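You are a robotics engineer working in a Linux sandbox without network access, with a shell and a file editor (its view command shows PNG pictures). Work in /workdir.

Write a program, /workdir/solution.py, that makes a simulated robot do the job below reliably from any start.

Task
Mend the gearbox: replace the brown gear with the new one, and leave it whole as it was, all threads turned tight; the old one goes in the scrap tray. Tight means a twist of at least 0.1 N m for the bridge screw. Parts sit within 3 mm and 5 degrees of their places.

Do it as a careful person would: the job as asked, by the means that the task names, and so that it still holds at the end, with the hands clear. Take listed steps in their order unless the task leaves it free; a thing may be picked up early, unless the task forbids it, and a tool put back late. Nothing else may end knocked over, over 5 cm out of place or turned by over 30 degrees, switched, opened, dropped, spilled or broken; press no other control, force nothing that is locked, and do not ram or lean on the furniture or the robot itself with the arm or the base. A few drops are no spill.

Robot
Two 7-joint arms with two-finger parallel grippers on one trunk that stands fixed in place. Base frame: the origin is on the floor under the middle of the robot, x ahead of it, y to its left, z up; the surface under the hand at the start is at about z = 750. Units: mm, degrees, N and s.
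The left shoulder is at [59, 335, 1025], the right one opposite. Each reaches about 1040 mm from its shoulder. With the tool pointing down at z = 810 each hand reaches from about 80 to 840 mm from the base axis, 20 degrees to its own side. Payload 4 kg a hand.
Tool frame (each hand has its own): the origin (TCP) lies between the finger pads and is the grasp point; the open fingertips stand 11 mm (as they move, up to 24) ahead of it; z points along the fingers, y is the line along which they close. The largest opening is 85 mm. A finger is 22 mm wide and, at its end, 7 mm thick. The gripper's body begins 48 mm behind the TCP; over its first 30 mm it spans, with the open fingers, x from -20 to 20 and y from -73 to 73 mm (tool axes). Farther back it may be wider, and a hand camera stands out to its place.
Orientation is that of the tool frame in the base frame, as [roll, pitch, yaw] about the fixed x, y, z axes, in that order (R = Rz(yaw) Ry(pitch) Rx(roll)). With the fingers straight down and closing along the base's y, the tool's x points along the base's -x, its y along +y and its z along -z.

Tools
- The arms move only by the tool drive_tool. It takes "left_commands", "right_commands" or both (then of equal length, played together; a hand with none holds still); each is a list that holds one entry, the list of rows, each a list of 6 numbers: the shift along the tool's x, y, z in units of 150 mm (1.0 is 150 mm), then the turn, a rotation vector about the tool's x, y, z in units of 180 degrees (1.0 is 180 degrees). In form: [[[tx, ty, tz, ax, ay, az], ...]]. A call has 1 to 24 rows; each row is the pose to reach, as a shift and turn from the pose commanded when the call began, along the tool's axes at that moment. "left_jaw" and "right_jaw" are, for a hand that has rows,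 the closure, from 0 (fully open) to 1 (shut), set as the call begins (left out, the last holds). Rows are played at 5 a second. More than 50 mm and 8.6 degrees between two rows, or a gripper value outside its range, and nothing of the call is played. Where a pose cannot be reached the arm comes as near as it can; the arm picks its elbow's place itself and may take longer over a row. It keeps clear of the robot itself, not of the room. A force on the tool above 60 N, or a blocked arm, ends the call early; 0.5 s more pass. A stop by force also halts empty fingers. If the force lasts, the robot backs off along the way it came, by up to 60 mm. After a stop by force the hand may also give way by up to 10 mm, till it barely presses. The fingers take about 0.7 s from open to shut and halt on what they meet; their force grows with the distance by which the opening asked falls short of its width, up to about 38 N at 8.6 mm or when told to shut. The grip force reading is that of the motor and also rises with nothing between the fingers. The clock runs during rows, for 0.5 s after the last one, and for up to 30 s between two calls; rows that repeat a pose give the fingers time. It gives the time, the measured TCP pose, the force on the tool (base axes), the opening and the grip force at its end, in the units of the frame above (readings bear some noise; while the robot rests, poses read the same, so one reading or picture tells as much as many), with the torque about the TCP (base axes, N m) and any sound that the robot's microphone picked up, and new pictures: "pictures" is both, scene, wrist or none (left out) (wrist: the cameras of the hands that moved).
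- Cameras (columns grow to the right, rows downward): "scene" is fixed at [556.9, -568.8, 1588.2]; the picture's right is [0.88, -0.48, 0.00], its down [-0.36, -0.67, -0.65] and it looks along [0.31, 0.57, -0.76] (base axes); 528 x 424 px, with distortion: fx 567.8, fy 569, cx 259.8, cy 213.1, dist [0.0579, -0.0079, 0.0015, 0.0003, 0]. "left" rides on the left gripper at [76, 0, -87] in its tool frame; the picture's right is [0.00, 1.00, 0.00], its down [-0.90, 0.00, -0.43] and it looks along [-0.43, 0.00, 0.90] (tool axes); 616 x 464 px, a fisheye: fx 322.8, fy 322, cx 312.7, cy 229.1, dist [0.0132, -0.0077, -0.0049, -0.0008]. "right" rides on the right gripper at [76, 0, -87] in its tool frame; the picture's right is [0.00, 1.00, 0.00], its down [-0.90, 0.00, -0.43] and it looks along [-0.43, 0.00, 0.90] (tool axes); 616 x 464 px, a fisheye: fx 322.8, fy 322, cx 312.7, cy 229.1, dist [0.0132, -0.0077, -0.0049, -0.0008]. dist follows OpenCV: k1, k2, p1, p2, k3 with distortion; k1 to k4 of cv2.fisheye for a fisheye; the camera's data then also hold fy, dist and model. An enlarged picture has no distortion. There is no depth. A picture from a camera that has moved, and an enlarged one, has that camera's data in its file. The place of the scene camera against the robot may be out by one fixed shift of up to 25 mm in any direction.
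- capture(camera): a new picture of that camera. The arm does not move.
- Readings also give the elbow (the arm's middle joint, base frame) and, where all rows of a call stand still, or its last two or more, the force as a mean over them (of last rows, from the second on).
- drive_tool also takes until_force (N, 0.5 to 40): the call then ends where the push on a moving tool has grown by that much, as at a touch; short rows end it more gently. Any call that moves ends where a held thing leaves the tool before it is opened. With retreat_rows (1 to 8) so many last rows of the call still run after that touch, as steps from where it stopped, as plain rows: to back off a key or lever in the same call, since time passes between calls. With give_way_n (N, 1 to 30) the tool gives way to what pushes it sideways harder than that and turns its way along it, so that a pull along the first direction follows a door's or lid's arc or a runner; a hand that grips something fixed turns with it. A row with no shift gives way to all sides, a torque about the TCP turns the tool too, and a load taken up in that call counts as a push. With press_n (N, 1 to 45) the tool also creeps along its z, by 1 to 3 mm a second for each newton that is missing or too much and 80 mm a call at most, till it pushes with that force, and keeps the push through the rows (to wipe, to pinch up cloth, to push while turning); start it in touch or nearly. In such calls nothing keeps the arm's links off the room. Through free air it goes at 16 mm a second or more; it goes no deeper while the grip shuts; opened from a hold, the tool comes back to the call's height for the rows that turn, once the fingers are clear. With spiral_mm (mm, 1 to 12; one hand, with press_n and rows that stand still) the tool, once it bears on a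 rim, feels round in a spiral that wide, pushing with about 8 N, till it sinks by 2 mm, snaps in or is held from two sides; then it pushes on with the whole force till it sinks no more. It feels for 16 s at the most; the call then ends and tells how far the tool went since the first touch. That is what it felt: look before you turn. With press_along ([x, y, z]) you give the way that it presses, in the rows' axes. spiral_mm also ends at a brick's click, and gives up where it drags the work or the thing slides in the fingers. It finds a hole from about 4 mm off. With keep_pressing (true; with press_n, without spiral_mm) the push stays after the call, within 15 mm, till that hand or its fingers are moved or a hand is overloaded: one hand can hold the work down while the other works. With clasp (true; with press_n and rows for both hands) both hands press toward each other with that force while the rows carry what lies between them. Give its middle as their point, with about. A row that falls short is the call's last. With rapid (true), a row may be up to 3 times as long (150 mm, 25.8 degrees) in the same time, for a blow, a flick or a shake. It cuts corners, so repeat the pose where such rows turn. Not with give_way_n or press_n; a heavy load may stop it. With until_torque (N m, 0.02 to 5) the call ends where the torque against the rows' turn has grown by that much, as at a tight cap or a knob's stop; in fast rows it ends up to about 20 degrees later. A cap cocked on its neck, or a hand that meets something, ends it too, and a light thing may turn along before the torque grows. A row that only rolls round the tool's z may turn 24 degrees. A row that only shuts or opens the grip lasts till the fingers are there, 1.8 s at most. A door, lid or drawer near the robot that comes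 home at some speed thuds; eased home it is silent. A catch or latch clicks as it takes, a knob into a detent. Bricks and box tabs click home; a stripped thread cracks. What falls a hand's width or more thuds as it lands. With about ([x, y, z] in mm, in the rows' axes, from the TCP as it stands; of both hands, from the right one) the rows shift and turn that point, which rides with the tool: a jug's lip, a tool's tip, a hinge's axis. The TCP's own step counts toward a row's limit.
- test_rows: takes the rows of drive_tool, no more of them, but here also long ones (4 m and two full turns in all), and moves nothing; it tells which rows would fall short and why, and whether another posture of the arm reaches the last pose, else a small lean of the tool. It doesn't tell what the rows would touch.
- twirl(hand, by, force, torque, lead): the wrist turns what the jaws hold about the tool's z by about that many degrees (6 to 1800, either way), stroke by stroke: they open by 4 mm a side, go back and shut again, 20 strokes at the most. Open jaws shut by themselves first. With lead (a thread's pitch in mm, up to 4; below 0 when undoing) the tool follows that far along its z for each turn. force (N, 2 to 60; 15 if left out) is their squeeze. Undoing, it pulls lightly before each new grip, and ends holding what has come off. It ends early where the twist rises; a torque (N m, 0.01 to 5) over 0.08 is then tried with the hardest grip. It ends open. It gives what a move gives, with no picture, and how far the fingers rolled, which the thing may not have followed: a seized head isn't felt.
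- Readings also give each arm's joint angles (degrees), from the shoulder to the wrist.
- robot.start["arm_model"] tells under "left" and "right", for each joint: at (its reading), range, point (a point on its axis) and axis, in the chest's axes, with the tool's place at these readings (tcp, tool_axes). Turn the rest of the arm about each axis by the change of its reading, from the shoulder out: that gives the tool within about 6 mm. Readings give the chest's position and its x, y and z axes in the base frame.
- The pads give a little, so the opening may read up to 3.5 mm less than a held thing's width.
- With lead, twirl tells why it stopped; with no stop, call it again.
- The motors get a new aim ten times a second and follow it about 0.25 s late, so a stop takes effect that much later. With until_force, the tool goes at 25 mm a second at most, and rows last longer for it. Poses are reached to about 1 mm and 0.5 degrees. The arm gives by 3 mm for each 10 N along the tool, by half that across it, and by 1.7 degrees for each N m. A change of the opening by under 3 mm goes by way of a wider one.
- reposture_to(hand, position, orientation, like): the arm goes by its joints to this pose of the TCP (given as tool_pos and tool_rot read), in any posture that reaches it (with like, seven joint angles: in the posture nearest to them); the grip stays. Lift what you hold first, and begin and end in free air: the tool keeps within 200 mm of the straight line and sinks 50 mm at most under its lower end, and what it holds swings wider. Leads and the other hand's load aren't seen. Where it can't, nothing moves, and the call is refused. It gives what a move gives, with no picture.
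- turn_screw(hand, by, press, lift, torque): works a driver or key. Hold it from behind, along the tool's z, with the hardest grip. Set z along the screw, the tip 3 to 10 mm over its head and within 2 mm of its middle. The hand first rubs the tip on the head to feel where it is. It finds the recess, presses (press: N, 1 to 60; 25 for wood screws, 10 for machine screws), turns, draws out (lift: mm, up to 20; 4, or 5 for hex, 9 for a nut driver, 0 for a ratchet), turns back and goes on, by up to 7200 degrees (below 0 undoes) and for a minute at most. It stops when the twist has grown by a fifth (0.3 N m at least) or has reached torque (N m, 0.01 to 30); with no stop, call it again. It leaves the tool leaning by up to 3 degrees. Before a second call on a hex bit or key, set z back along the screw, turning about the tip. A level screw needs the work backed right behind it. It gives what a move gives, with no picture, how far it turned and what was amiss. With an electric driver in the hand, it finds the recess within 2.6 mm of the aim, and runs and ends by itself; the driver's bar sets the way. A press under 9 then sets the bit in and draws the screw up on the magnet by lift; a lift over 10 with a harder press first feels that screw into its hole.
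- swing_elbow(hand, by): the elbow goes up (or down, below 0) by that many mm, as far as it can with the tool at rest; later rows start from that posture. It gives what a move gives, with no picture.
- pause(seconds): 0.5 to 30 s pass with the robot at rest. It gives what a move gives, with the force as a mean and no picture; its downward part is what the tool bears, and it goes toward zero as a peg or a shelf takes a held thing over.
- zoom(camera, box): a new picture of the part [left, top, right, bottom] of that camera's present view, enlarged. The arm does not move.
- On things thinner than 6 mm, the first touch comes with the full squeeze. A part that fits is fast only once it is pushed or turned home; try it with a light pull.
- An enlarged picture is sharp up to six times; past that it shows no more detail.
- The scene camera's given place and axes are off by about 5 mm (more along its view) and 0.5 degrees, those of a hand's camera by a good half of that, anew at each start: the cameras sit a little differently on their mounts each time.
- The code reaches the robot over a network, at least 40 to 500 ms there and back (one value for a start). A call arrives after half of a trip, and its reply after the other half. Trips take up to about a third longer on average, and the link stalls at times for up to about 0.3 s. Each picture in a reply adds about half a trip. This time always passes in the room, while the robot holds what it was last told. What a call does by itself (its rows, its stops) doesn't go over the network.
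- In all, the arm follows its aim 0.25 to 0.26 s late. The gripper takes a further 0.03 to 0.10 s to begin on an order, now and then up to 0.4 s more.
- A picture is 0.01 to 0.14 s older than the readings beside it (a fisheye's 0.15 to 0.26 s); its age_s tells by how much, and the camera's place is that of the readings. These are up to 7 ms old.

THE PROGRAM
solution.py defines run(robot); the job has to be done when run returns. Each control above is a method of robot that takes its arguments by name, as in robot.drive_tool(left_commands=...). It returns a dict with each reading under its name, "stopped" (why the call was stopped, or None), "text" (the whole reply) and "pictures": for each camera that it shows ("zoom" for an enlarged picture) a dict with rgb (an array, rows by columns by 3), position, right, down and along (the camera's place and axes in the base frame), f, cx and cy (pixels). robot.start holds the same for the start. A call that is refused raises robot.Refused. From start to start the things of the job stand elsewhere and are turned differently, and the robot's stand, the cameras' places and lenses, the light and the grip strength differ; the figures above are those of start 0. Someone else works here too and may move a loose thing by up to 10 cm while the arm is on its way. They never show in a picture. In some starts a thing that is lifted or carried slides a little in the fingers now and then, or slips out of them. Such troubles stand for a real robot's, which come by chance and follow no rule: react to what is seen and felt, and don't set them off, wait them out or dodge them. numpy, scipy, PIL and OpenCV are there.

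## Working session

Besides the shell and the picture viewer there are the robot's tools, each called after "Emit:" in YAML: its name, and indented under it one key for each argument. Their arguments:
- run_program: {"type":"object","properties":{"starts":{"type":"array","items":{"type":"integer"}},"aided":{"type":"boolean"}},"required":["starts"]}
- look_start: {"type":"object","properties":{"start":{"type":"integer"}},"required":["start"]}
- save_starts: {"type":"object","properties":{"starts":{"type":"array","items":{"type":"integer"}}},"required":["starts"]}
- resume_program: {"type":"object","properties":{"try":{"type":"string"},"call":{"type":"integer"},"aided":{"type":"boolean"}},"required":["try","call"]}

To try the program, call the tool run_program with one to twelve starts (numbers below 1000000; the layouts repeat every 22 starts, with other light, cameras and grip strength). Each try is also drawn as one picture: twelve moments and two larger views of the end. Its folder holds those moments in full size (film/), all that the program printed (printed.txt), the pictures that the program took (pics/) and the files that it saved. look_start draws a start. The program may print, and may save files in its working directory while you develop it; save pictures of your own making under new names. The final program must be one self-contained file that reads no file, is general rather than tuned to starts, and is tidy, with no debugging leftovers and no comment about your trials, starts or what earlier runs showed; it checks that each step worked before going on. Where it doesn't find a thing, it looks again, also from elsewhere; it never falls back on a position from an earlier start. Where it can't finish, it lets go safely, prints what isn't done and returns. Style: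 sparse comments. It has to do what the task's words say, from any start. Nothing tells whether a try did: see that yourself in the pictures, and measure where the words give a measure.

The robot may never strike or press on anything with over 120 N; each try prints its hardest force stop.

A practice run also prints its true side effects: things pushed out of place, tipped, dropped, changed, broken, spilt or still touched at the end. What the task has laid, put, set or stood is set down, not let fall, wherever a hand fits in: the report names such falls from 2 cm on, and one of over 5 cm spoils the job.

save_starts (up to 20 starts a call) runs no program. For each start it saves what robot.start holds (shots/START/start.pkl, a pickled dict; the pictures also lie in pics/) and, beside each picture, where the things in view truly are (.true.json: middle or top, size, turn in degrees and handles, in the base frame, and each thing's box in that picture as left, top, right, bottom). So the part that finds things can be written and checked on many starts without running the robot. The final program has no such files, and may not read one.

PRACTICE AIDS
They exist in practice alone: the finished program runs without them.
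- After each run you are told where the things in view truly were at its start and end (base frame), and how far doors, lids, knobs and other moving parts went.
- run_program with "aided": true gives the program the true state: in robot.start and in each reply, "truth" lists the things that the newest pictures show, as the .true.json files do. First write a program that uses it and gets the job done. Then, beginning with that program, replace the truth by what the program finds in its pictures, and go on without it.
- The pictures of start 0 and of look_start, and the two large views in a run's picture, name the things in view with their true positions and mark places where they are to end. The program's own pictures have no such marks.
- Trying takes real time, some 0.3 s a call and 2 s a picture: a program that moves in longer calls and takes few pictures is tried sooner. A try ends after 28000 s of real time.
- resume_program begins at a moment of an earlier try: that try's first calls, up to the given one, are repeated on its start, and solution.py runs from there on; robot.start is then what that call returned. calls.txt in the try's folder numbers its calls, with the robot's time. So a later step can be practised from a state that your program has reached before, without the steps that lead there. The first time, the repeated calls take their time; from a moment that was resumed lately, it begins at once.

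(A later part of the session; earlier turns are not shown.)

```bash
cd /workdir && ls && cat build.sh && wc -l src/*.py && cat src/a_geom.py src/b_arm.py
```

```text
build.sh
dev.py
devhook.py
exp.py
geo.py
lib0.py
lib1.py
mont.py
pics
runs
shots
solution.py
src
src_014
src_driver
start0
t1.py
t2.py
t3.py
t4.py
t5.py
t6.py
t7.py
t8.py
t9.py
tight.py
tools_ls.py
v
x1.py
x2.py
x3.py
x4.py
x5.py
x6.py
x7.py
x8.py
#!/bin/bash
# build.sh [extra files]: the sources, then the extras
cd /workdir
python - "$@" <<'P'
import sys,glob
s='\n\n'.join(open(f).read() for f in sorted(glob.glob('src/*.py')))
for f in sys.argv[1:]: s+='\n\n'+open(f).read()
open('solution.py','w').write(s)
P
python -c "import ast;ast.parse(open('/workdir/solution.py').read())"
   66 src/a_geom.py
  176 src/b_arm.py
  213 src/c_vision.py
  158 src/d_parts.py
  471 src/e_job.py
 1084 total
import cv2
import numpy as np
from scipy.spatial.transform import Rotation

UP = np.array([0.0, 0.0, 1.0])
WRIST = 309.5  # from the TCP back to the wrist
REACH = 727.0  # from the shoulder to the wrist
CAMERA = np.array([76.4, 0.0, -86.7])  # a hand camera's nominal place in the tool frame
TABLE = 750.0
CLEAR = 910.0  # TCP height at which a held part passes over the gearbox


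def turn(rotvec):
    return Rotation.from_rotvec(rotvec, degrees=True).as_matrix()


def rotvec(R):
    return Rotation.from_matrix(R).as_rotvec(degrees=True)


def unit(v):
    return np.asarray(v, float) / np.maximum(np.linalg.norm(v, axis=-1, keepdims=True), 1e-9)


def wrap(angle, period=360.0):
    return (angle + period / 2) % period - period / 2


def bearing(v):
    return float(np.degrees(np.arctan2(v[1], v[0])))


def swing(axis):
    """The shortest turn, as a rotation vector, that takes UP to axis."""
    across = np.cross(UP, axis)
    return unit(across) * np.degrees(np.arctan2(np.linalg.norm(across), axis[2]))


class Pose:
    def __init__(self, p=(0, 0, 0), R=np.eye(3)):
        self.p, self.R = np.array(p, float), np.array(R, float)

    @staticmethod
    def level(p, yaw):
        return Pose(p, turn(UP * yaw))

    def __matmul__(self, other):
        return Pose(self.at(other.p), self.R @ other.R)

    def at(self, points):
        return np.asarray(points, float) @ self.R.T + self.p

    def inv(self):
        return Pose(-self.R.T @ self.p, self.R.T)

    def moved(self, shift, by=(0, 0, 0)):
        """Shifted, and turned about its own origin, both in base axes."""
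        return Pose(self.p + shift, turn(by) @ self.R)

    @property
    def tilt(self):
        return float(np.linalg.norm(swing(self.R[:, 2])))

    @property
    def yaw(self):
        return bearing(turn(-swing(self.R[:, 2])) @ self.R[:, 0])
class Mishap(Exception):
    """A step went wrong in a way that another try may mend."""


def attitude(heading, lean=0.0, towards=None):
    """Fingers down, the camera on the side of heading, the fingertips leant that way (or towards another bearing)."""
    leaning = turn(UP * (heading if towards is None else towards)) @ [0, -lean, 0]
    return turn(leaning) @ turn(UP * heading) @ np.diag([1.0, -1.0, -1.0])


def heading_of(R):
    return bearing(turn(-swing(-R[:, 2])) @ R[:, 0])


class Arm:
    """One arm. Rows count from the commanded pose, which is not reported, so aim keeps track of it."""

    def __init__(self, robot, name):
        self.robot, self.name, self.side = robot, name, 1 if name == "left" else -1
        start = robot.start
        self.read(start)
        self.aim, self.doubt = self.tool, 0.1
        self.box = None  # the gearbox's pose by this arm's own readings
        self.load = self.held = None  # the part in the fingers, and its pose in the tool's frame
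        self.lens = start["pictures"][name]
        self.mount = np.zeros(6)
        self.camera = Pose(CAMERA, self.tool.R.T @ View.pose_of(self.lens).R)
        self.offsets = []  # of the pictures' camera places against the tool's readings
        joints = np.array(start["arm_model"][name]["point"])
        self.shoulder = np.array(start["chest position"]) + [joints[0, 0], joints[0, 1], joints[1, 2]]

    def read(self, reply):
        def value(key):
            return np.array(reply[f"{self.name}_{key}"], float)

        self.tool = Pose(value("tool_pos"), Rotation.from_euler("xyz", value("tool_rot"), degrees=True).as_matrix())
        self.force, self.torque = value("ft_force"), value("ft_torque")
        self.gap, self.joints = float(value("finger_gap")), value("joint angles")
        self.wrist = self.joints[6]
        self.stopped = reply["stopped"]

    def stretch(self, pose):
        return float(np.linalg.norm(pose.at([0, 0, -WRIST]) - self.shoulder))

    def reaches(self, pose):
        return self.stretch(pose) < REACH

    def within_reach(self, pose):
        inward = unit((self.shoulder - pose.at([0, 0, -WRIST])) * [1, 1, 0])
        return pose.moved(1.1 * max(self.stretch(pose) - REACH, 0) * inward)

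    def outward(self, point):
        return bearing(point - self.shoulder)

    def play(self, rows, gap=None, **options):
        """Rows of shift (mm) and turn (degrees) in the tool's axes; tells whether they were played to the end."""
        rows = np.array(rows, float)
        order = {f"{self.name}_commands": [(rows / [150, 150, 150, 180, 180, 180]).tolist()]}
        if gap is not None:
            order[f"{self.name}_jaw"] = float(np.clip(1 - gap / 85, 0, 1))
        reply = self.robot.drive_tool(**order, **options)
        self.read(reply)
        short = bool(self.stopped) or "out of reach" in reply["text"]
        if short:
            path = np.vstack([np.zeros(6), rows])
            path = np.concatenate([np.linspace(a, b, 40) for a, b in zip(path, path[1:])])
            got = self.aim.inv() @ self.tool
            askew = (Rotation.from_rotvec(path[:, 3:], degrees=True).inv() * Rotation.from_matrix(got.R)).magnitude()
            rows = path[[np.argmin(((path[:, :3] - got.p) ** 2).sum(1) + (60 * askew) ** 2)]]
            self.doubt += 0.5
        self.aim = self.aim @ Pose(rows[-1, :3], turn(rows[-1, 3:]))
        off, askew = self.tool.p - self.aim.p, rotvec(self.tool.R @ self.aim.R.T)
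        if "press_n" in options or np.linalg.norm(self.force) < 3 and max(np.linalg.norm(off) / 4, np.linalg.norm(askew) / 2) > 1:
            self.aim, self.doubt = self.tool, 0.5
        elif not short and np.linalg.norm(self.force) < 2.5 and np.linalg.norm(rows[-1, :3]) > 8:
            gain = self.doubt / (self.doubt + 0.5)
            self.aim, self.doubt = self.aim.moved(gain * off, gain * askew), (1 - gain) * self.doubt + 0.02
        if self.load is not None and gap is None and self.gap < self.load.width - 6:
            part, self.load = self.load, None
            raise Mishap(f"the {part.name} slipped out of the fingers")
        if self.stopped and "until_force" not in options and "until_torque" not in options:
            raise Mishap(self.stopped)
        return not short

    def follow(self, way, gap=None, **options):
        for i in range(0, len(way), 24):
            rows = [self.aim.inv() @ p for p in way[i:i + 24]]
            if not self.play([np.r_[r.p, rotvec(r.R)] for r in rows], gap, **options):
                return False
        return True

    def go(self, pose, gap=None, step=45.0, rest=0, **options):
        """Along a straight line, rolling the way that the wrist allows; rest is a number of still rows at the end."""
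        first, last = (np.r_[p.p, swing(-p.R[:, 2])[:2], heading_of(p.R)] for p in (self.aim, pose))
        roll = wrap(last[5] - first[5])
        last[5] = first[5] + min((roll, roll - 360, roll + 360), key=lambda r: max(abs(self.wrist - self.side * r), 175))
        count = int(max(1, np.ceil(np.linalg.norm((last - first)[:3]) / step), np.ceil(np.linalg.norm((last - first)[3:]) / 7.5)))
        way = [Pose(w[:3], turn([w[3], w[4], 0]) @ attitude(w[5])) for w in np.linspace(first, last, count + 1)[1:]]
        return self.follow(way + way[-1:] * rest, gap, **options)

    def shift(self, by, **options):
        return self.go(self.aim.moved(by), **options)

    def jaw(self, gap):
        self.play(np.zeros((1, 6)), gap)

    def roll(self, angle, sink=0.0, gap=None, per_row=24.0, rest=0, **options):
        """About the tool's z and along it, once the fingers have had time to take their new opening."""
        share = np.linspace(0, 1, int(np.ceil(max(abs(angle) / per_row, min(2 * abs(sink), 20), 1))) + 1)[1:]
        share = np.r_[np.zeros(0 if gap is None else 3), share, np.ones(rest)]
        return self.play(np.outer(share, [0, 0, sink, 0, 0, angle]), gap, **options)

    def settle(self, pose):
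        """Go there, and wait a little if the arm still stands beside it."""
        self.go(pose, rest=2)
        for _ in range(3):
            if np.linalg.norm((self.tool.p - pose.p)[:2]) > 0.7:
                self.go(pose, rest=1)

    def travel(self, pose, gap=None, rest=0):
        """Up, across above the work, and down."""
        if np.linalg.norm((pose.p - self.aim.p)[:2]) > 15 or np.linalg.norm(rotvec(pose.R @ self.aim.R.T)) > 10:
            if self.aim.p[2] < CLEAR - 3:
                self.go(self.within_reach(self.aim.moved(UP * (CLEAR - self.aim.p[2]))))
            if pose.p[2] < CLEAR - 3:
                self.go(self.within_reach(pose.moved(UP * (CLEAR - pose.p[2]))), gap)
        return self.go(pose, gap, rest=rest)

    def close_on(self, part):
        self.play(np.zeros((3, 6)), 0)
        if abs(self.gap - part.width) > 2.5:
            self.jaw(part.width + 12)
            raise Mishap(f"the fingers missed the {part.name}")
        self.load = part

    def release(self):
        width, self.load = self.gap, None
        self.play(np.zeros((2, 6)), width + 9)

    def park(self):
        home = Pose((330, 480 * self.side, 1000), attitude(10 * self.side, 10))
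        if np.linalg.norm(home.p - self.aim.p) > 10:
            self.travel(home)

    def viewpoint(self, point, distance, heading=0.0, lean=25.0, towards=None):
        """The pose that shows a point just beyond the fingertips, leant further where the reach asks for it."""
        sight = self.camera.at(distance * unit([0, -0.12, 1]))
        away = turn(UP * self.outward(point)) @ [0, -1, 0]
        for more in range(0, 60, 3):
            R = turn(away * more) @ attitude(heading, lean, towards)
            pose = Pose(point - R @ sight, R)
            if self.reaches(pose):
                break
        return pose

    def view(self, picture):
        told = View.pose_of(picture)
        self.offsets.append(told.p - self.tool.at(CAMERA))
        told = told.moved(-np.median(self.offsets, axis=0))
        return View(picture, told, self.mount, told @ self.camera.inv(), self.gap)

    def capture(self):
        return self.view(self.robot.capture(camera=self.name)["pictures"][self.name])

    def zoom(self, point, half):
        """An enlarged picture of what lies within half (mm) of a point."""
        wide = View(self.lens, self.tool @ self.camera, self.mount)
        height, width = wide.rgb.shape[:2]
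        size = np.clip(self.lens["f"] * np.arctan(half / np.linalg.norm(point - wide.told.p)), 20, height / 2 - 1)
        u = np.clip(wide.project(point), size, [width - size, height - size])
        box = [int(v) for v in np.r_[u - size, u + size]]
        return self.view(self.robot.zoom(camera=self.name, box=box)["pictures"]["zoom"])

    def look(self, point, half, distance, *stance):
        self.travel(self.viewpoint(point, distance, *stance), 85 if self.load is None else None, rest=2)
        return self.zoom(point, half)
```

```bash
cd /workdir && cat src/e_job.py && cat devhook.py
```

```text
STROKE = 312.0
SCREW_HEAD, HEAD_HEIGHT, SCREW_OPENING = 10.6, 3.7, 16.0
TIGHT = 0.1  # N m
COARSE, FINE = (6, 5, 4, 3, 2, 1.5, 1, 0.7, 0.5, 0.4), (2.5, 1.8, 1.2, 0.8, 0.6, 0.5, 0.4)


class Job:
    def __init__(self, robot):
        self.left, self.right = Arm(robot, "left"), Arm(robot, "right")
        self.troubles = (Mishap, robot.Refused, ValueError)
        self.arm = self.right
        self.box = self.rests = None
        self.places = {}  # where parts were last seen or put
        self.mounted = [OLD, BLUE]
        self.undone = []

    def steps(self):
        return [("find the gearbox", self.find_gearbox),
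                ("undo the first screw", lambda: self.undo(SCREWS[1])),
                ("undo the second screw", lambda: self.undo(SCREWS[0])),
                ("lay the bridge aside", self.remove_bridge),
                ("lay the blue gear aside", self.remove_blue),
                ("put the brown gear in the scrap tray", self.scrap_old),
                ("fit the new gear", lambda: self.install(NEW, self.right)),
                ("fit the blue gear", lambda: self.install(BLUE, self.left)),
                ("put the bridge back", self.replace_bridge),
                ("tighten the first screw", lambda: self.tighten(SCREWS[0])),
                ("tighten the second screw", lambda: self.tighten(SCREWS[1])),
                ("look the gearbox over", lambda: self.inspect(GEARBOX))]

    # Seeing

    def use(self, arm):
        (self.left if arm is self.right else self.right).park()
        self.arm = arm
        if arm.box is None:
            self.survey(arm)
        return arm

    def find_gearbox(self):
        self.left.park()
        for x, y in ((620, -40), (620, -220), (560, 120), (480, -80), (760, -80)):
            self.right.travel(self.right.viewpoint(np.array([x, y, 850.0]), 280), 85, rest=1)
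            view = self.right.capture()
            for pose, wide, long in red_oblongs(view, Pose((x, y, TABLE + 99)), 330):
                if 15 < wide < 42 and 135 < long < 190:
                    ends = [blueness(view.plan(pose @ Pose((0, s * OUTPUT_AXLE, -19)), 24, 2)[1]) > 0.4 for s in (1, -1)]
                    self.box = pose.moved(0, UP * 180 * (ends[1].sum() > ends[0].sum()))
                    self.use(self.right)
                    return
        raise Mishap("no red bridge in sight")

    def survey(self, arm):
        """Three views of the whole gearbox give its pose and the error of this hand's camera mount."""
        middle, out = self.box.p, arm.outward(self.box.p)
        lean = np.linalg.norm(swing(-arm.viewpoint(middle, 195, out, 0).R[:, 2]))
        views = [arm.look(middle, 110, 195, out + aside, lean + more, out)
                 for aside, more in ((-70 * arm.side, 0), (0, 30), (70 * arm.side, 0))]
        arm.mount[:] = 0
        pose = fit(views, BRIDGE, self.box, (15, 15, 3, 0, 0, 5), (14, 11, 8, 6, 4, 3))[0]
        pose, share, mount = fit(views, GEARBOX, pose, (10, 10, 10, 0, 0, 5), COARSE, (2, 2, 4, 0.15, 0.15, 0.03))
        if share < 0.55:
            raise Mishap("the gearbox is not seen clearly")
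        arm.mount[:], arm.box, self.box = mount, pose, pose

    def track(self, view, shape, others=()):
        """The gearbox has a little play in its nest, so it is measured anew before each fine move."""
        arm = self.arm
        others = list(others) + [(gear, arm.box @ gear.seat) for gear in self.mounted]
        pose, share, _ = fit([view], shape, arm.box, (1.5, 1.5, 0.1, 0, 0, 0.5), (4, 3) + FINE, others=others)
        if share < 0.45:
            raise Mishap("the gearbox is not seen clearly")
        arm.box = pose

    def inspect(self, shape):
        arm = self.arm
        view = arm.look(arm.box.at(UP * -10), 100, 190, arm.box.yaw, 20)
        self.track(view, shape)
        return view

    def seated(self, view, gear):
        """The gear's pose if it sits home on its axle."""
        seat = self.arm.box @ gear.seat
        above = [(BLUE, self.arm.box @ BLUE.seat)] if gear is not BLUE and BLUE in self.mounted else []
        pose, share = locate_gear([view], gear, seat, 2, others=above)
        return pose if share > 0.45 and np.linalg.norm(pose.p - seat.p) < 3 and pose.tilt < 4 else None

    def find_gear(self, gear):
        arm = self.arm
        if gear in self.mounted:
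            pose = self.seated(self.inspect(FRAME), gear)
            if pose is not None:
                return pose
            self.mounted.remove(gear)
        stations = [self.box.at([x, y * arm.side, BOARD_TOP]) for x, y in ((50, 190), (100, 0), (20, 330), (-90, 100), (50, -190))]
        for station in ([self.places[gear].p] if gear in self.places else []) + stations:
            view = arm.look(station, 170, 280, self.box.yaw, 25)
            for place in gear_candidates(view, Pose(np.r_[station[:2], TABLE + 14]), 190, gear):
                pose, share = locate_gear([arm.zoom(place, 60)], gear, Pose(place - UP * gear.face), 12, 21, (3, 3, 5, 4, 4, 4))
                if share > 0.55:
                    self.places[gear] = pose
                    return pose
        raise Mishap(f"the {gear.name} is not in sight")

    def board_view(self):
        """A view of the board's free half, beside the motor's end of the gearbox."""
        plane = self.arm.box @ Pose((-30, 180, BOARD_TOP))
        return self.arm.look(plane.p, 160, 290, self.box.yaw, 25), plane

    def free_spot(self, radius):
        view, plane = self.board_view()
        points, bare, seen = bare_board(view, plane, 150)
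        room = cv2.distanceTransform(np.pad(bare & seen, 1).astype(np.uint8), cv2.DIST_L2, 5)[1:-1, 1:-1]
        if room.max() < radius + 2:
            raise Mishap("no free place on the board")
        best = np.minimum(room, radius + 12) - 0.01 * np.linalg.norm(points - plane.p, axis=2)
        return points[np.unravel_index(best.argmax(), best.shape)]

    # Screws

    def screw_pose(self, y, height):
        """Fingertips round a screw at a height above the bridge, as upright as the reach allows."""
        arm = self.arm
        head = arm.box.at([0, y, height])
        for lean in np.arange(0, 12, 0.5):
            R = attitude(heading_of(arm.aim.R), lean, arm.outward(head))
            pose = Pose(head - R[:, 2] * tip_reach(SCREW_HEAD), R)
            if arm.reaches(pose):
                break
        return pose

    def touch(self, y, gap, expected):
        """How far above the bridge, as it is seen, the fingertips meet something."""
        arm = self.arm
        arm.go(self.screw_pose(y, expected + 14), gap)
        if arm.go(self.screw_pose(y, expected + 4), step=2.5, until_force=4):
            arm.go(self.screw_pose(y, expected - 5), step=0.8, until_force=3)
        return arm.tool.p[2] - self.screw_pose(y, 0).p[2]

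    def take_screw(self, y):
        """Bring the nearer hand's open fingers round a screw; gives the height at which they touch the bridge."""
        head = self.box.at([0, y, 0])
        arm = self.use(min((self.left, self.right), key=lambda a: np.linalg.norm(head - a.shoulder)))
        arm.travel(arm.within_reach(Pose(head + UP * 65, attitude(-25 * arm.side))), 85, rest=2)
        self.track(arm.zoom(arm.box.at([0, y / 3, 0]), 110), GEARBOX)
        floor = self.touch(y, SCREW_OPENING, 0)
        if abs(floor) > 3:
            raise Mishap("the fingers did not come down beside the screw")
        arm.go(self.screw_pose(y, floor + 1.5))
        return floor

    def wind_back(self, way, y, height):
        """Open, and roll to where a stroke begins; way is 1 for tightening, -1 for undoing, 0 for mid-range."""
        arm = self.arm
        sink = arm.aim.p[2] - self.screw_pose(y, height).p[2]
        arm.roll(-way * STROKE / 2 - arm.side * arm.wrist, sink, SCREW_OPENING)

    def leave_screw(self, y):
        self.arm.jaw(SCREW_OPENING)
        self.arm.go(self.screw_pose(y, 20))
        self.arm.roll(-self.arm.side * self.arm.wrist)

    def on_head(self):
        return abs(self.arm.gap - SCREW_HEAD) < 2

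    def undo(self, y):
        """Turn a screw until it lifts freely, and leave it standing in the bridge."""
        floor, arm = self.take_screw(y), self.arm
        for stroke in range(14):
            self.wind_back(-1, y, floor + min(0.2 + 0.3 * stroke, 1.0))
            arm.roll(-STROKE, -0.3 * min(stroke, 3), 0, until_torque=1)
            if stroke >= 6 and self.on_head() and self.lifts_freely():
                return self.leave_screw(y)
        raise Mishap("the screw does not come free")

    def lifts_freely(self):
        arm, start = self.arm, self.arm.aim
        free = all(arm.go(start.moved(UP * rise), rest=4) and arm.force[2] > -1.5 for rise in (2, 3.5))
        arm.go(start.moved(UP * -0.5))
        return free

    def bears(self, torque, angle, per_row, **options):
        """Twist slowly; tells whether the screw resisted with that torque."""
        self.arm.roll(angle, per_row=per_row, until_torque=torque, **options)
        return "torque" in (self.arm.stopped or "")

    def head_is_down(self, y, floor):
        return abs(self.touch(y, 0, floor + HEAD_HEIGHT) - floor - HEAD_HEIGHT) < 0.8

    def run_in(self, y, floor):
        """Turn a screw until its head lies on the bridge; tells whether the fingers' pinch has made it tight."""
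        arm = self.arm
        for stroke in range(20):
            self.wind_back(1, y, floor + np.clip(2.7 - 0.4 * stroke, 0.6, 1.5))
            arm.roll(STROKE, 0.9 if stroke < 5 else 0.3, 0, until_torque=0.3)
            if stroke >= 8 and stroke % 2 == 0:
                self.wind_back(0, y, floor + 0.6)
                arm.jaw(0)
                tight = self.bears(1.4 * TIGHT, 36, 1.5)
                self.leave_screw(y)
                if self.head_is_down(y, floor):
                    return tight
                arm.go(self.screw_pose(y, 20))
                arm.go(self.screw_pose(y, 14), SCREW_OPENING, rest=3)
                arm.go(self.screw_pose(y, floor + 1), step=3, until_force=8)
        raise Mishap("the screw does not draw home")

    def wring(self, y, floor, torque):
        """Twist a screw with the shut fingertips pressed on its head, which takes the arm's force, not the grip's."""
        arm = self.arm
        arm.go(self.screw_pose(y, 20))
        arm.roll(-30 - arm.side * arm.wrist)
        if not self.head_is_down(y, floor):
            raise Mishap("the fingertips did not come down on the screw")
        arm.play(np.zeros((6, 6)), press_n=45, keep_pressing=True)
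        tight = self.bears(torque, 60, 3, press_n=45)
        arm.go(arm.within_reach(arm.aim.moved(UP * 45)), step=15, rest=3)
        return tight

    def tighten(self, y):
        floor = self.take_screw(y)
        if not (self.run_in(y, floor) or any(self.wring(y, floor, k * TIGHT) for k in (1.8, 1.8, 1.2, 1.2, 1.2))):
            self.undone.append("confirm the twist of a bridge screw")
        self.arm.go(self.screw_pose(y, 25))

    # Carrying

    def clearance(self, tool, gap, spare):
        """How near the hand comes to the gearbox, the part spare apart."""
        box = self.arm.box
        points = (box.inv() @ tool).at(hand_points(gap))
        plate = (np.c_[abs(points[:, :2]), points[:, 2]] - [38, 88, PLATE_TOP]).max(1).min()
        return min([plate, FRAME.distance(points)] + [g.distance(points - g.seat.p) for g in self.mounted if g is not spare])

    def easiest(self, options, tool_of, part):
        """The option whose tool pose is within reach, clear of the gearbox, and nearest to pointing outward."""
        arm = self.arm

        def cost(option):
            tool = tool_of(option)
            askew = abs(wrap(heading_of(tool.R) - arm.outward(tool.p)))
            return (max(arm.stretch(tool.moved(UP * 35)) - REACH + 5, 0) + (askew / 45) ** 2 + np.degrees(np.arccos(-tool.R[2, 2])) / 12
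                    + 0.6 * max(7 - self.clearance(tool, part.width + 9, part), 0))

        return min(options, key=cost)

    def pick_gear(self, gear, pose, bound_for):
        """Take a gear by its pinion or hub; gives its pose in the tool's frame."""
        arm, on_axle = self.arm, gear in self.mounted
        out = attitude(arm.outward(bound_for)) @ attitude(0).T
        leans = [a for a in range(12, 40, 3) if arm.reaches(Pose(bound_for + UP * 50, out) @ gear.grip(0, a - 3))] or [39]
        grips = [gear.grip(h, a) for h in range(15, 360, 30 if gear.pinion else 15) for a in leans
                 if abs(wrap(pose.yaw + h - arm.outward(pose.p))) < 100]
        grip = self.easiest(grips, lambda g: pose @ g, gear)
        if not on_axle:
            arm.travel((pose @ grip).moved(UP * 60), 85, rest=2)
            again, share = locate_gear([arm.zoom(pose.at(UP * 12), 55)], gear, pose, 8, 7)
            if share < 0.5 or np.linalg.norm(again.p - pose.p) > 8:
                raise Mishap(f"the {gear.name} has moved")
            pose = again @ Pose.level((0, 0, 0), round((again.inv() @ pose).yaw / self.symmetry(gear)) * self.symmetry(gear))
        arm.travel(pose @ Pose(UP * 30) @ grip, gear.width + 9)
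        arm.go(pose @ grip, step=2.5, until_force=5)
        if np.linalg.norm(arm.tool.p - (pose @ grip).p) > 3.5:
            raise Mishap(f"the fingers met something above the {gear.name}")
        arm.close_on(gear)
        held = arm.held = arm.tool.inv() @ pose
        if on_axle:
            if not arm.shift(UP * (AXLE_TOP - gear.seat.p[2] + 6), step=4, until_force=15):
                raise Mishap(f"the {gear.name} sticks on its axle")
            self.mounted.remove(gear)
        else:
            uphill = unit(UP - pose.R[:, 2] * pose.R[2, 2]) * 6 * (pose.tilt > 4)
            arm.shift(uphill + UP * 1.5, step=3)
            arm.shift(UP * 25, step=8)
        return held

    @staticmethod
    def symmetry(gear):
        return 90.0 if gear.pinion else 360.0 / gear.teeth

    def set_down(self, part, place, held):
        """Lower a part until it is borne, and let go; tells how far above its place that was."""
        arm = self.arm
        tool = place @ held.inv()
        arm.travel(tool.moved(UP * 25))
        if arm.go(tool.moved(UP * 5), step=4, until_force=5):
            arm.go(tool.moved(UP * -8), step=1.0, until_force=3)
        self.places[part] = arm.tool @ held
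        arm.release()
        arm.shift(UP * 35)
        return self.places[part].p[2] - place.p[2]

    def lay_gear(self, gear, point, held):
        place = self.easiest([Pose.level(point, yaw) for yaw in range(0, 360, 10)], lambda p: p @ held.inv(), gear)
        self.set_down(gear, place, held)

    def thread_on(self, tool, above, twists=()):
        """Lower a part from above its axle to the tool's seated pose; tells whether it got there."""
        arm = self.arm
        arm.settle(tool.moved(UP * (above + 3)))
        if not arm.go(tool.moved(UP * (above - 7 if above > 10 else -2)), step=1.0, until_force=7) and arm.tool.p[2] - tool.p[2] > above - 3:
            return False
        for twist in (tool,) + tuple(twists):
            left = arm.tool.p[2] - tool.p[2]
            if twist is not tool:
                arm.go(twist.moved(UP * (left + 1)))
            if above > 10:
                arm.go(twist.moved(UP * -3), step=1.4, until_force=7)
            if arm.tool.p[2] - tool.p[2] < 2:
                return True
        return False

    # Gears

    def remove_blue(self):
        self.use(self.left)
        spot = self.free_spot(BLUE.radius)
        self.lay_gear(BLUE, spot, self.pick_gear(BLUE, self.find_gear(BLUE), spot))

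    def find_tray(self):
        arm = self.arm
        stations = [self.box.at([x, y, BOARD_TOP]) for x, y in ((30, 250), (30, 380), (120, 250), (-60, 250))]
        for station in stations:
            view = arm.look(station - self.box.R[:, 0] * 70 * (arm.load is not None), 200, 290, self.box.yaw, 25)
            for pose, wide, long in red_oblongs(view, Pose(station + UP * 25), 200):
                if 88 < wide and long < 125:
                    return pose.moved(UP * -21)
        raise Mishap("the scrap tray is not in sight")

    def old_in_tray(self):
        tray = self.find_tray()
        return locate_gear([self.arm.zoom(tray.p, 70)], OLD, tray, 22)[1] > 0.35

    def scrap_old(self):
        self.use(self.left)
        if OLD in self.mounted or not self.old_in_tray():
            held = self.pick_gear(OLD, self.find_gear(OLD), self.box.at([0, 330, BOARD_TOP]))
            self.lay_gear(OLD, self.find_tray().p, held)
            if not self.old_in_tray():
                raise Mishap("the brown gear does not lie in the tray")

    def meshing_yaw(self, gear):
        """The turn, in the gearbox's frame, at which a gear's teeth fall between those of the pinion that drives it."""
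        arm, view = self.arm, self.inspect(FRAME)
        if gear is NEW:
            score, pinion = best_ring(view, arm.box @ Pose((0, MOTOR_SHAFT, -29)), 2, 12, np.array([1.0, 0.0, -1.0]))
            pinion = pinion if score > 0.3 else None
        else:
            pinion = self.seated(view, NEW)
        if pinion is None:
            raise Mishap("the driving pinion is not seen")
        return 90 - wrap(pinion.yaw - arm.box.yaw + 90, 30) * 12 / gear.teeth + 180 / gear.teeth

    def install(self, gear, arm):
        self.use(arm)
        mesh, pitch = self.meshing_yaw(gear), 360 / gear.teeth
        held = self.pick_gear(gear, self.find_gear(gear), arm.box.at(gear.seat.p))
        above = AXLE_TOP - gear.seat.p[2]

        def tool(yaw):
            return arm.box @ Pose.level(gear.seat.p, yaw) @ held.inv()

        yaw = self.easiest(mesh + pitch * np.arange(gear.teeth), tool, gear)
        for _ in range(5):
            arm.travel(tool(yaw).moved(UP * (above + 10)), rest=2)
            view = arm.zoom(arm.box.at(gear.seat.p + UP * 25), 95)
            pose, share = locate_gear([view], gear, view.tool @ held, 8, 14)
            if share < 0.45:
                raise Mishap(f"the {gear.name} is not seen between the fingers")
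            self.track(view, FRAME, [(gear, pose)])
            yaw += pitch * round((held.inv() @ view.tool.inv() @ pose).yaw / pitch)
            held = view.tool.inv() @ pose
            if self.thread_on(tool(yaw), above, [tool(yaw + a) for a in (3, -3, 6)]):
                break
            arm.shift(UP * (tool(yaw).p[2] + above + 10 - arm.aim.p[2]), step=6)
        else:
            raise Mishap(f"the {gear.name} does not go onto its axle")
        arm.release()
        arm.shift(UP * 35)
        self.mounted.append(gear)
        if self.seated(self.inspect(FRAME), gear) is None:
            raise Mishap(f"the {gear.name} does not sit home")

    # The bridge

    def pick_bridge(self, pose, bound_for):
        arm = self.arm
        for lean in range(18, 46, 3):
            R = attitude(-90, lean)
            grip = Pose([0, -15, 11 * np.sin(np.radians(lean)) - 11.3] - R[:, 2] * tip_reach(BRIDGE.width), R)
            if all(arm.reaches((p @ grip).moved(UP * 30)) for p in (pose, bound_for)):
                break
        arm.travel((pose @ grip).moved(UP * 45), 60, rest=2)
        pose, share, _ = fit([arm.zoom(pose.at([0, -15, 0]), 90)], BRIDGE, pose, (3, 3, 0.3, 0, 0, 2), COARSE)
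        if share < 0.5:
            raise Mishap("the bridge has moved")
        arm.go((pose @ grip).moved(UP * 22), BRIDGE.width + 10)
        arm.go(pose @ grip, step=2.0, until_force=4)
        if np.linalg.norm(arm.tool.p - (pose @ grip).p) > 3.5:
            raise Mishap("the fingers met something above the bridge")
        arm.close_on(BRIDGE)
        held = arm.held = arm.tool.inv() @ pose
        if not arm.shift(UP * 20, step=1.5, until_force=10):
            arm.go(pose @ held.inv(), step=1.5, until_force=10)
            arm.release()
            raise Mishap("the bridge is held down")
        return held

    def remove_bridge(self):
        arm = self.use(self.left)
        view, plane = self.board_view()
        rests = find_rests(view, plane.moved(UP * 8), 150)
        if rests is None:
            raise Mishap("the bridge's rests are not in sight")
        self.rests = Pose(rests + UP * 6, arm.box.R)
        self.set_down(BRIDGE, self.rests, self.pick_bridge(arm.box, self.rests))

    def replace_bridge(self):
        arm = self.use(self.left)
        held = self.pick_bridge(self.places[BRIDGE], arm.box)
        for _ in range(5):
            arm.travel((arm.box @ held.inv()).moved(UP * 19), rest=2)
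            view = arm.zoom(arm.box.at([0, -20, 0]), 95)
            pose, share, _ = fit([view], BRIDGE, view.tool @ held, (3, 3, 2, 2, 0.05, 1), COARSE)
            if share < 0.5:
                raise Mishap("the bridge is not seen between the fingers")
            self.track(view, FRAME, [(BRIDGE, pose)])
            held = view.tool.inv() @ pose
            if self.thread_on(arm.box @ held.inv(), 8):
                break
            arm.shift(UP * 14, step=4)
        else:
            raise Mishap("the bridge does not go onto the axles")
        arm.release()
        arm.shift(UP * 35)
        self.inspect(GEARBOX)

    # Mishaps

    def recover(self):
        """Get clear of the work, and set down what is held."""
        arm = self.arm
        if arm.load is None:
            arm.jaw(min(arm.gap + 6, 85))
        arm.go(arm.within_reach(arm.aim.moved(UP * max(CLEAR - arm.aim.p[2], 1))), step=8, until_force=20)
        if arm.load is BRIDGE:
            self.set_down(BRIDGE, self.rests, arm.held)
        elif arm.load is not None:
            self.lay_gear(arm.load, self.places[NEW].p if arm.load is NEW else self.free_spot(arm.load.radius), arm.held)

    def attempt(self, name, step, tries=4):
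        for _ in range(tries):
            try:
                step()
                return True
            except self.troubles as trouble:
                print(f"Could not {name}: {trouble}")
                if step != self.recover:
                    self.attempt("get clear", self.recover)
        return False


def run(robot):
    job = Job(robot)
    steps = job.steps()
    for i, (name, step) in enumerate(steps):
        if not job.attempt(name, step):
            job.undone += [name for name, _ in steps[i:]]
            break
    job.attempt("draw the hand back", job.arm.park)
    print("Not done: " + "; ".join(job.undone) if job.undone else "The gearbox is mended.")


import pickle as _pk, time as _tm
np.set_printoptions(precision=2, suppress=True, linewidth=220)
_STD = ('time_s', 'left_', 'right_', 'chest', 'right joints allow', 'left joints allow')
_LOG = []
_OUT = open('log.txt', 'w')
def note(*a): print(*a, file=_OUT, flush=True)
class Spy:
    def __init__(s, robot):
        s.r = robot; s.start = robot.start; s.Refused = robot.Refused; s.n = 0; s.last = robot.start; s.truth = {}
        s.keep(robot.start)
    def keep(s, r):
        for t in r.get('truth') or []: s.truth[t['name']] = t
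    def __getattr__(s, k):
        def call(**a):
            r = getattr(s.r, k)(**a); s.n += 1; s.keep(r)
            if 'time_s' in r: s.last = r
            s.fresh = r
            return r
        return call
_play, _view = Arm.play, Arm.view
def play(s, rows, gap=None, **k):
    ok = _play(s, rows, gap, **k); r = s.robot.last
    ex = [l[:160] for l in r['text'].split('\n') if not l.startswith(_STD)]
    note(f" #{s.robot.n} {r['time_s']:.1f} {s.name[0]} n{len(rows)}", s.tool.p.round(1), 'e', s.tool.p - s.aim.p, rotvec(s.tool.R @ s.aim.R.T).round(1), 'F', s.force, 'T', s.torque,
          'gap', s.gap, r[s.name + '_grip_force'], 'q', np.round(r[s.name + '_joint angles']).astype(int), k or '', ex or '')
    return ok
def view(s, picture):
    v = _view(s, picture)
    if picture is not s.lens:
        note(f" #{s.robot.n} picture {len(_LOG)} {s.name}")
        v.index = len(_LOG)
        _LOG.append(dict(pic=picture, p=s.tool.p, R=s.tool.R, hand=s.name, gap=s.gap, truth=s.robot.fresh.get('truth'), tag='', mount=s.mount.copy(), told=(v.told.p, v.told.R), tool=(v.tool.p, v.tool.R)))
        _pk.dump(_LOG[-1], open(f'pic{v.index:03d}.pkl', 'wb'))
    return v
Arm.play, Arm.view = play, view
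def show(p): return f"{p.p} yaw {p.yaw:.2f} tilt {swing(p.R[:,2])[:2]}"
def _trace(name, fmt):
    f = globals()[name]
    def g(*a, **k):
        r = f(*a, **k); note('   ', name, fmt(a, r)); return r
    globals()[name] = g
_fit = fit
def fit(views, shape, pose, *a, **k):
    r = _fit(views, shape, pose, *a, **k)
    for n in ('BRIDGE', 'FRAME', 'GEARBOX'):
        if shape is globals()[n]: note('    fit', n, show(r[0]), 'moved', r[0].p - pose.p, round(r[1], 2), '' if r[2] is None else r[2], 'in tool', (views[0].tool.inv() @ r[0]).p)
    return r
_trace('locate_gear', lambda a, r: f"{a[1].name} {show(r[0])} {r[1]:.2f} in tool {(a[0][0].tool.inv() @ r[0]).p}")
_trace('gear_candidates', lambda a, r: r)
_trace('find_rests', lambda a, r: r)
_NAMES = {'NEW': NEW, 'OLD': OLD, 'BLUE': BLUE, 'BRIDGE': BRIDGE}
def _state(job):
    n = {v: k for k, v in _NAMES.items()}; P = lambda p: None if p is None else (p.p.tolist(), p.R.tolist())
    return dict(box=P(job.box), places={n[k]: P(v) for k, v in job.places.items()}, mounted=[n[g] for g in job.mounted], arm=job.arm.name,
                arms={a.name: (P(a.box), a.mount.tolist(), P(a.aim), {k: np.asarray(v).tolist() for k, v in a.lens.items() if k != 'rgb'}, P(a.camera), a.shoulder.tolist(), np.array(a.offsets).tolist()) for a in (job.left, job.right)})
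_steps = Job.steps
RESUME = None
def steps(job):
    out = []
    for i, (name, f) in enumerate(_steps(job)):
        def g(i=i, name=name, f=f):
            r = job.left.robot
            note(f'STEP {i} {name} after call {r.n}'); open(f'state{i}.txt', 'w').write(repr((i, r.n, _state(job))))
            t = r.last['time_s']; f(); print(f"{i}: {r.last['time_s'] - t:.0f}s", end='; ')
        out.append((name, g))
    if RESUME:
        i, n, s = RESUME; P = lambda p: None if p is None else Pose(*p)
        job.box = P(s['box']); job.places = {_NAMES[k]: P(v) for k, v in s['places'].items()}; job.mounted = [_NAMES[k] for k in s['mounted']]; job.arm = getattr(job, s['arm'])
        for a in (job.left, job.right):
            b, m, aim, lens, cam, sh, offs = s['arms'][a.name]; a.box = P(b); a.mount[:] = m; a.aim = P(aim); a.camera = P(cam); a.shoulder = np.array(sh); a.offsets = list(np.array(offs))
        job.left.robot.n = n; out = out[i:]
    return out
Job.steps = steps
_run = run
def run(robot):
    spy = Spy(robot)
    if RESUME:
        spy.start = dict(robot.start); arms = RESUME[2]['arms']
        spy.start['pictures'] = {k: dict(v[3], rgb=np.zeros((464, 616, 3), np.uint8)) for k, v in arms.items()}
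        spy.start['arm_model'] = {k: {'point': np.zeros((7, 3))} for k in arms}
    try:
        _run(spy)
    except Exception as e:
        import traceback; note(traceback.format_exc()); print('ERR', repr(e))
```

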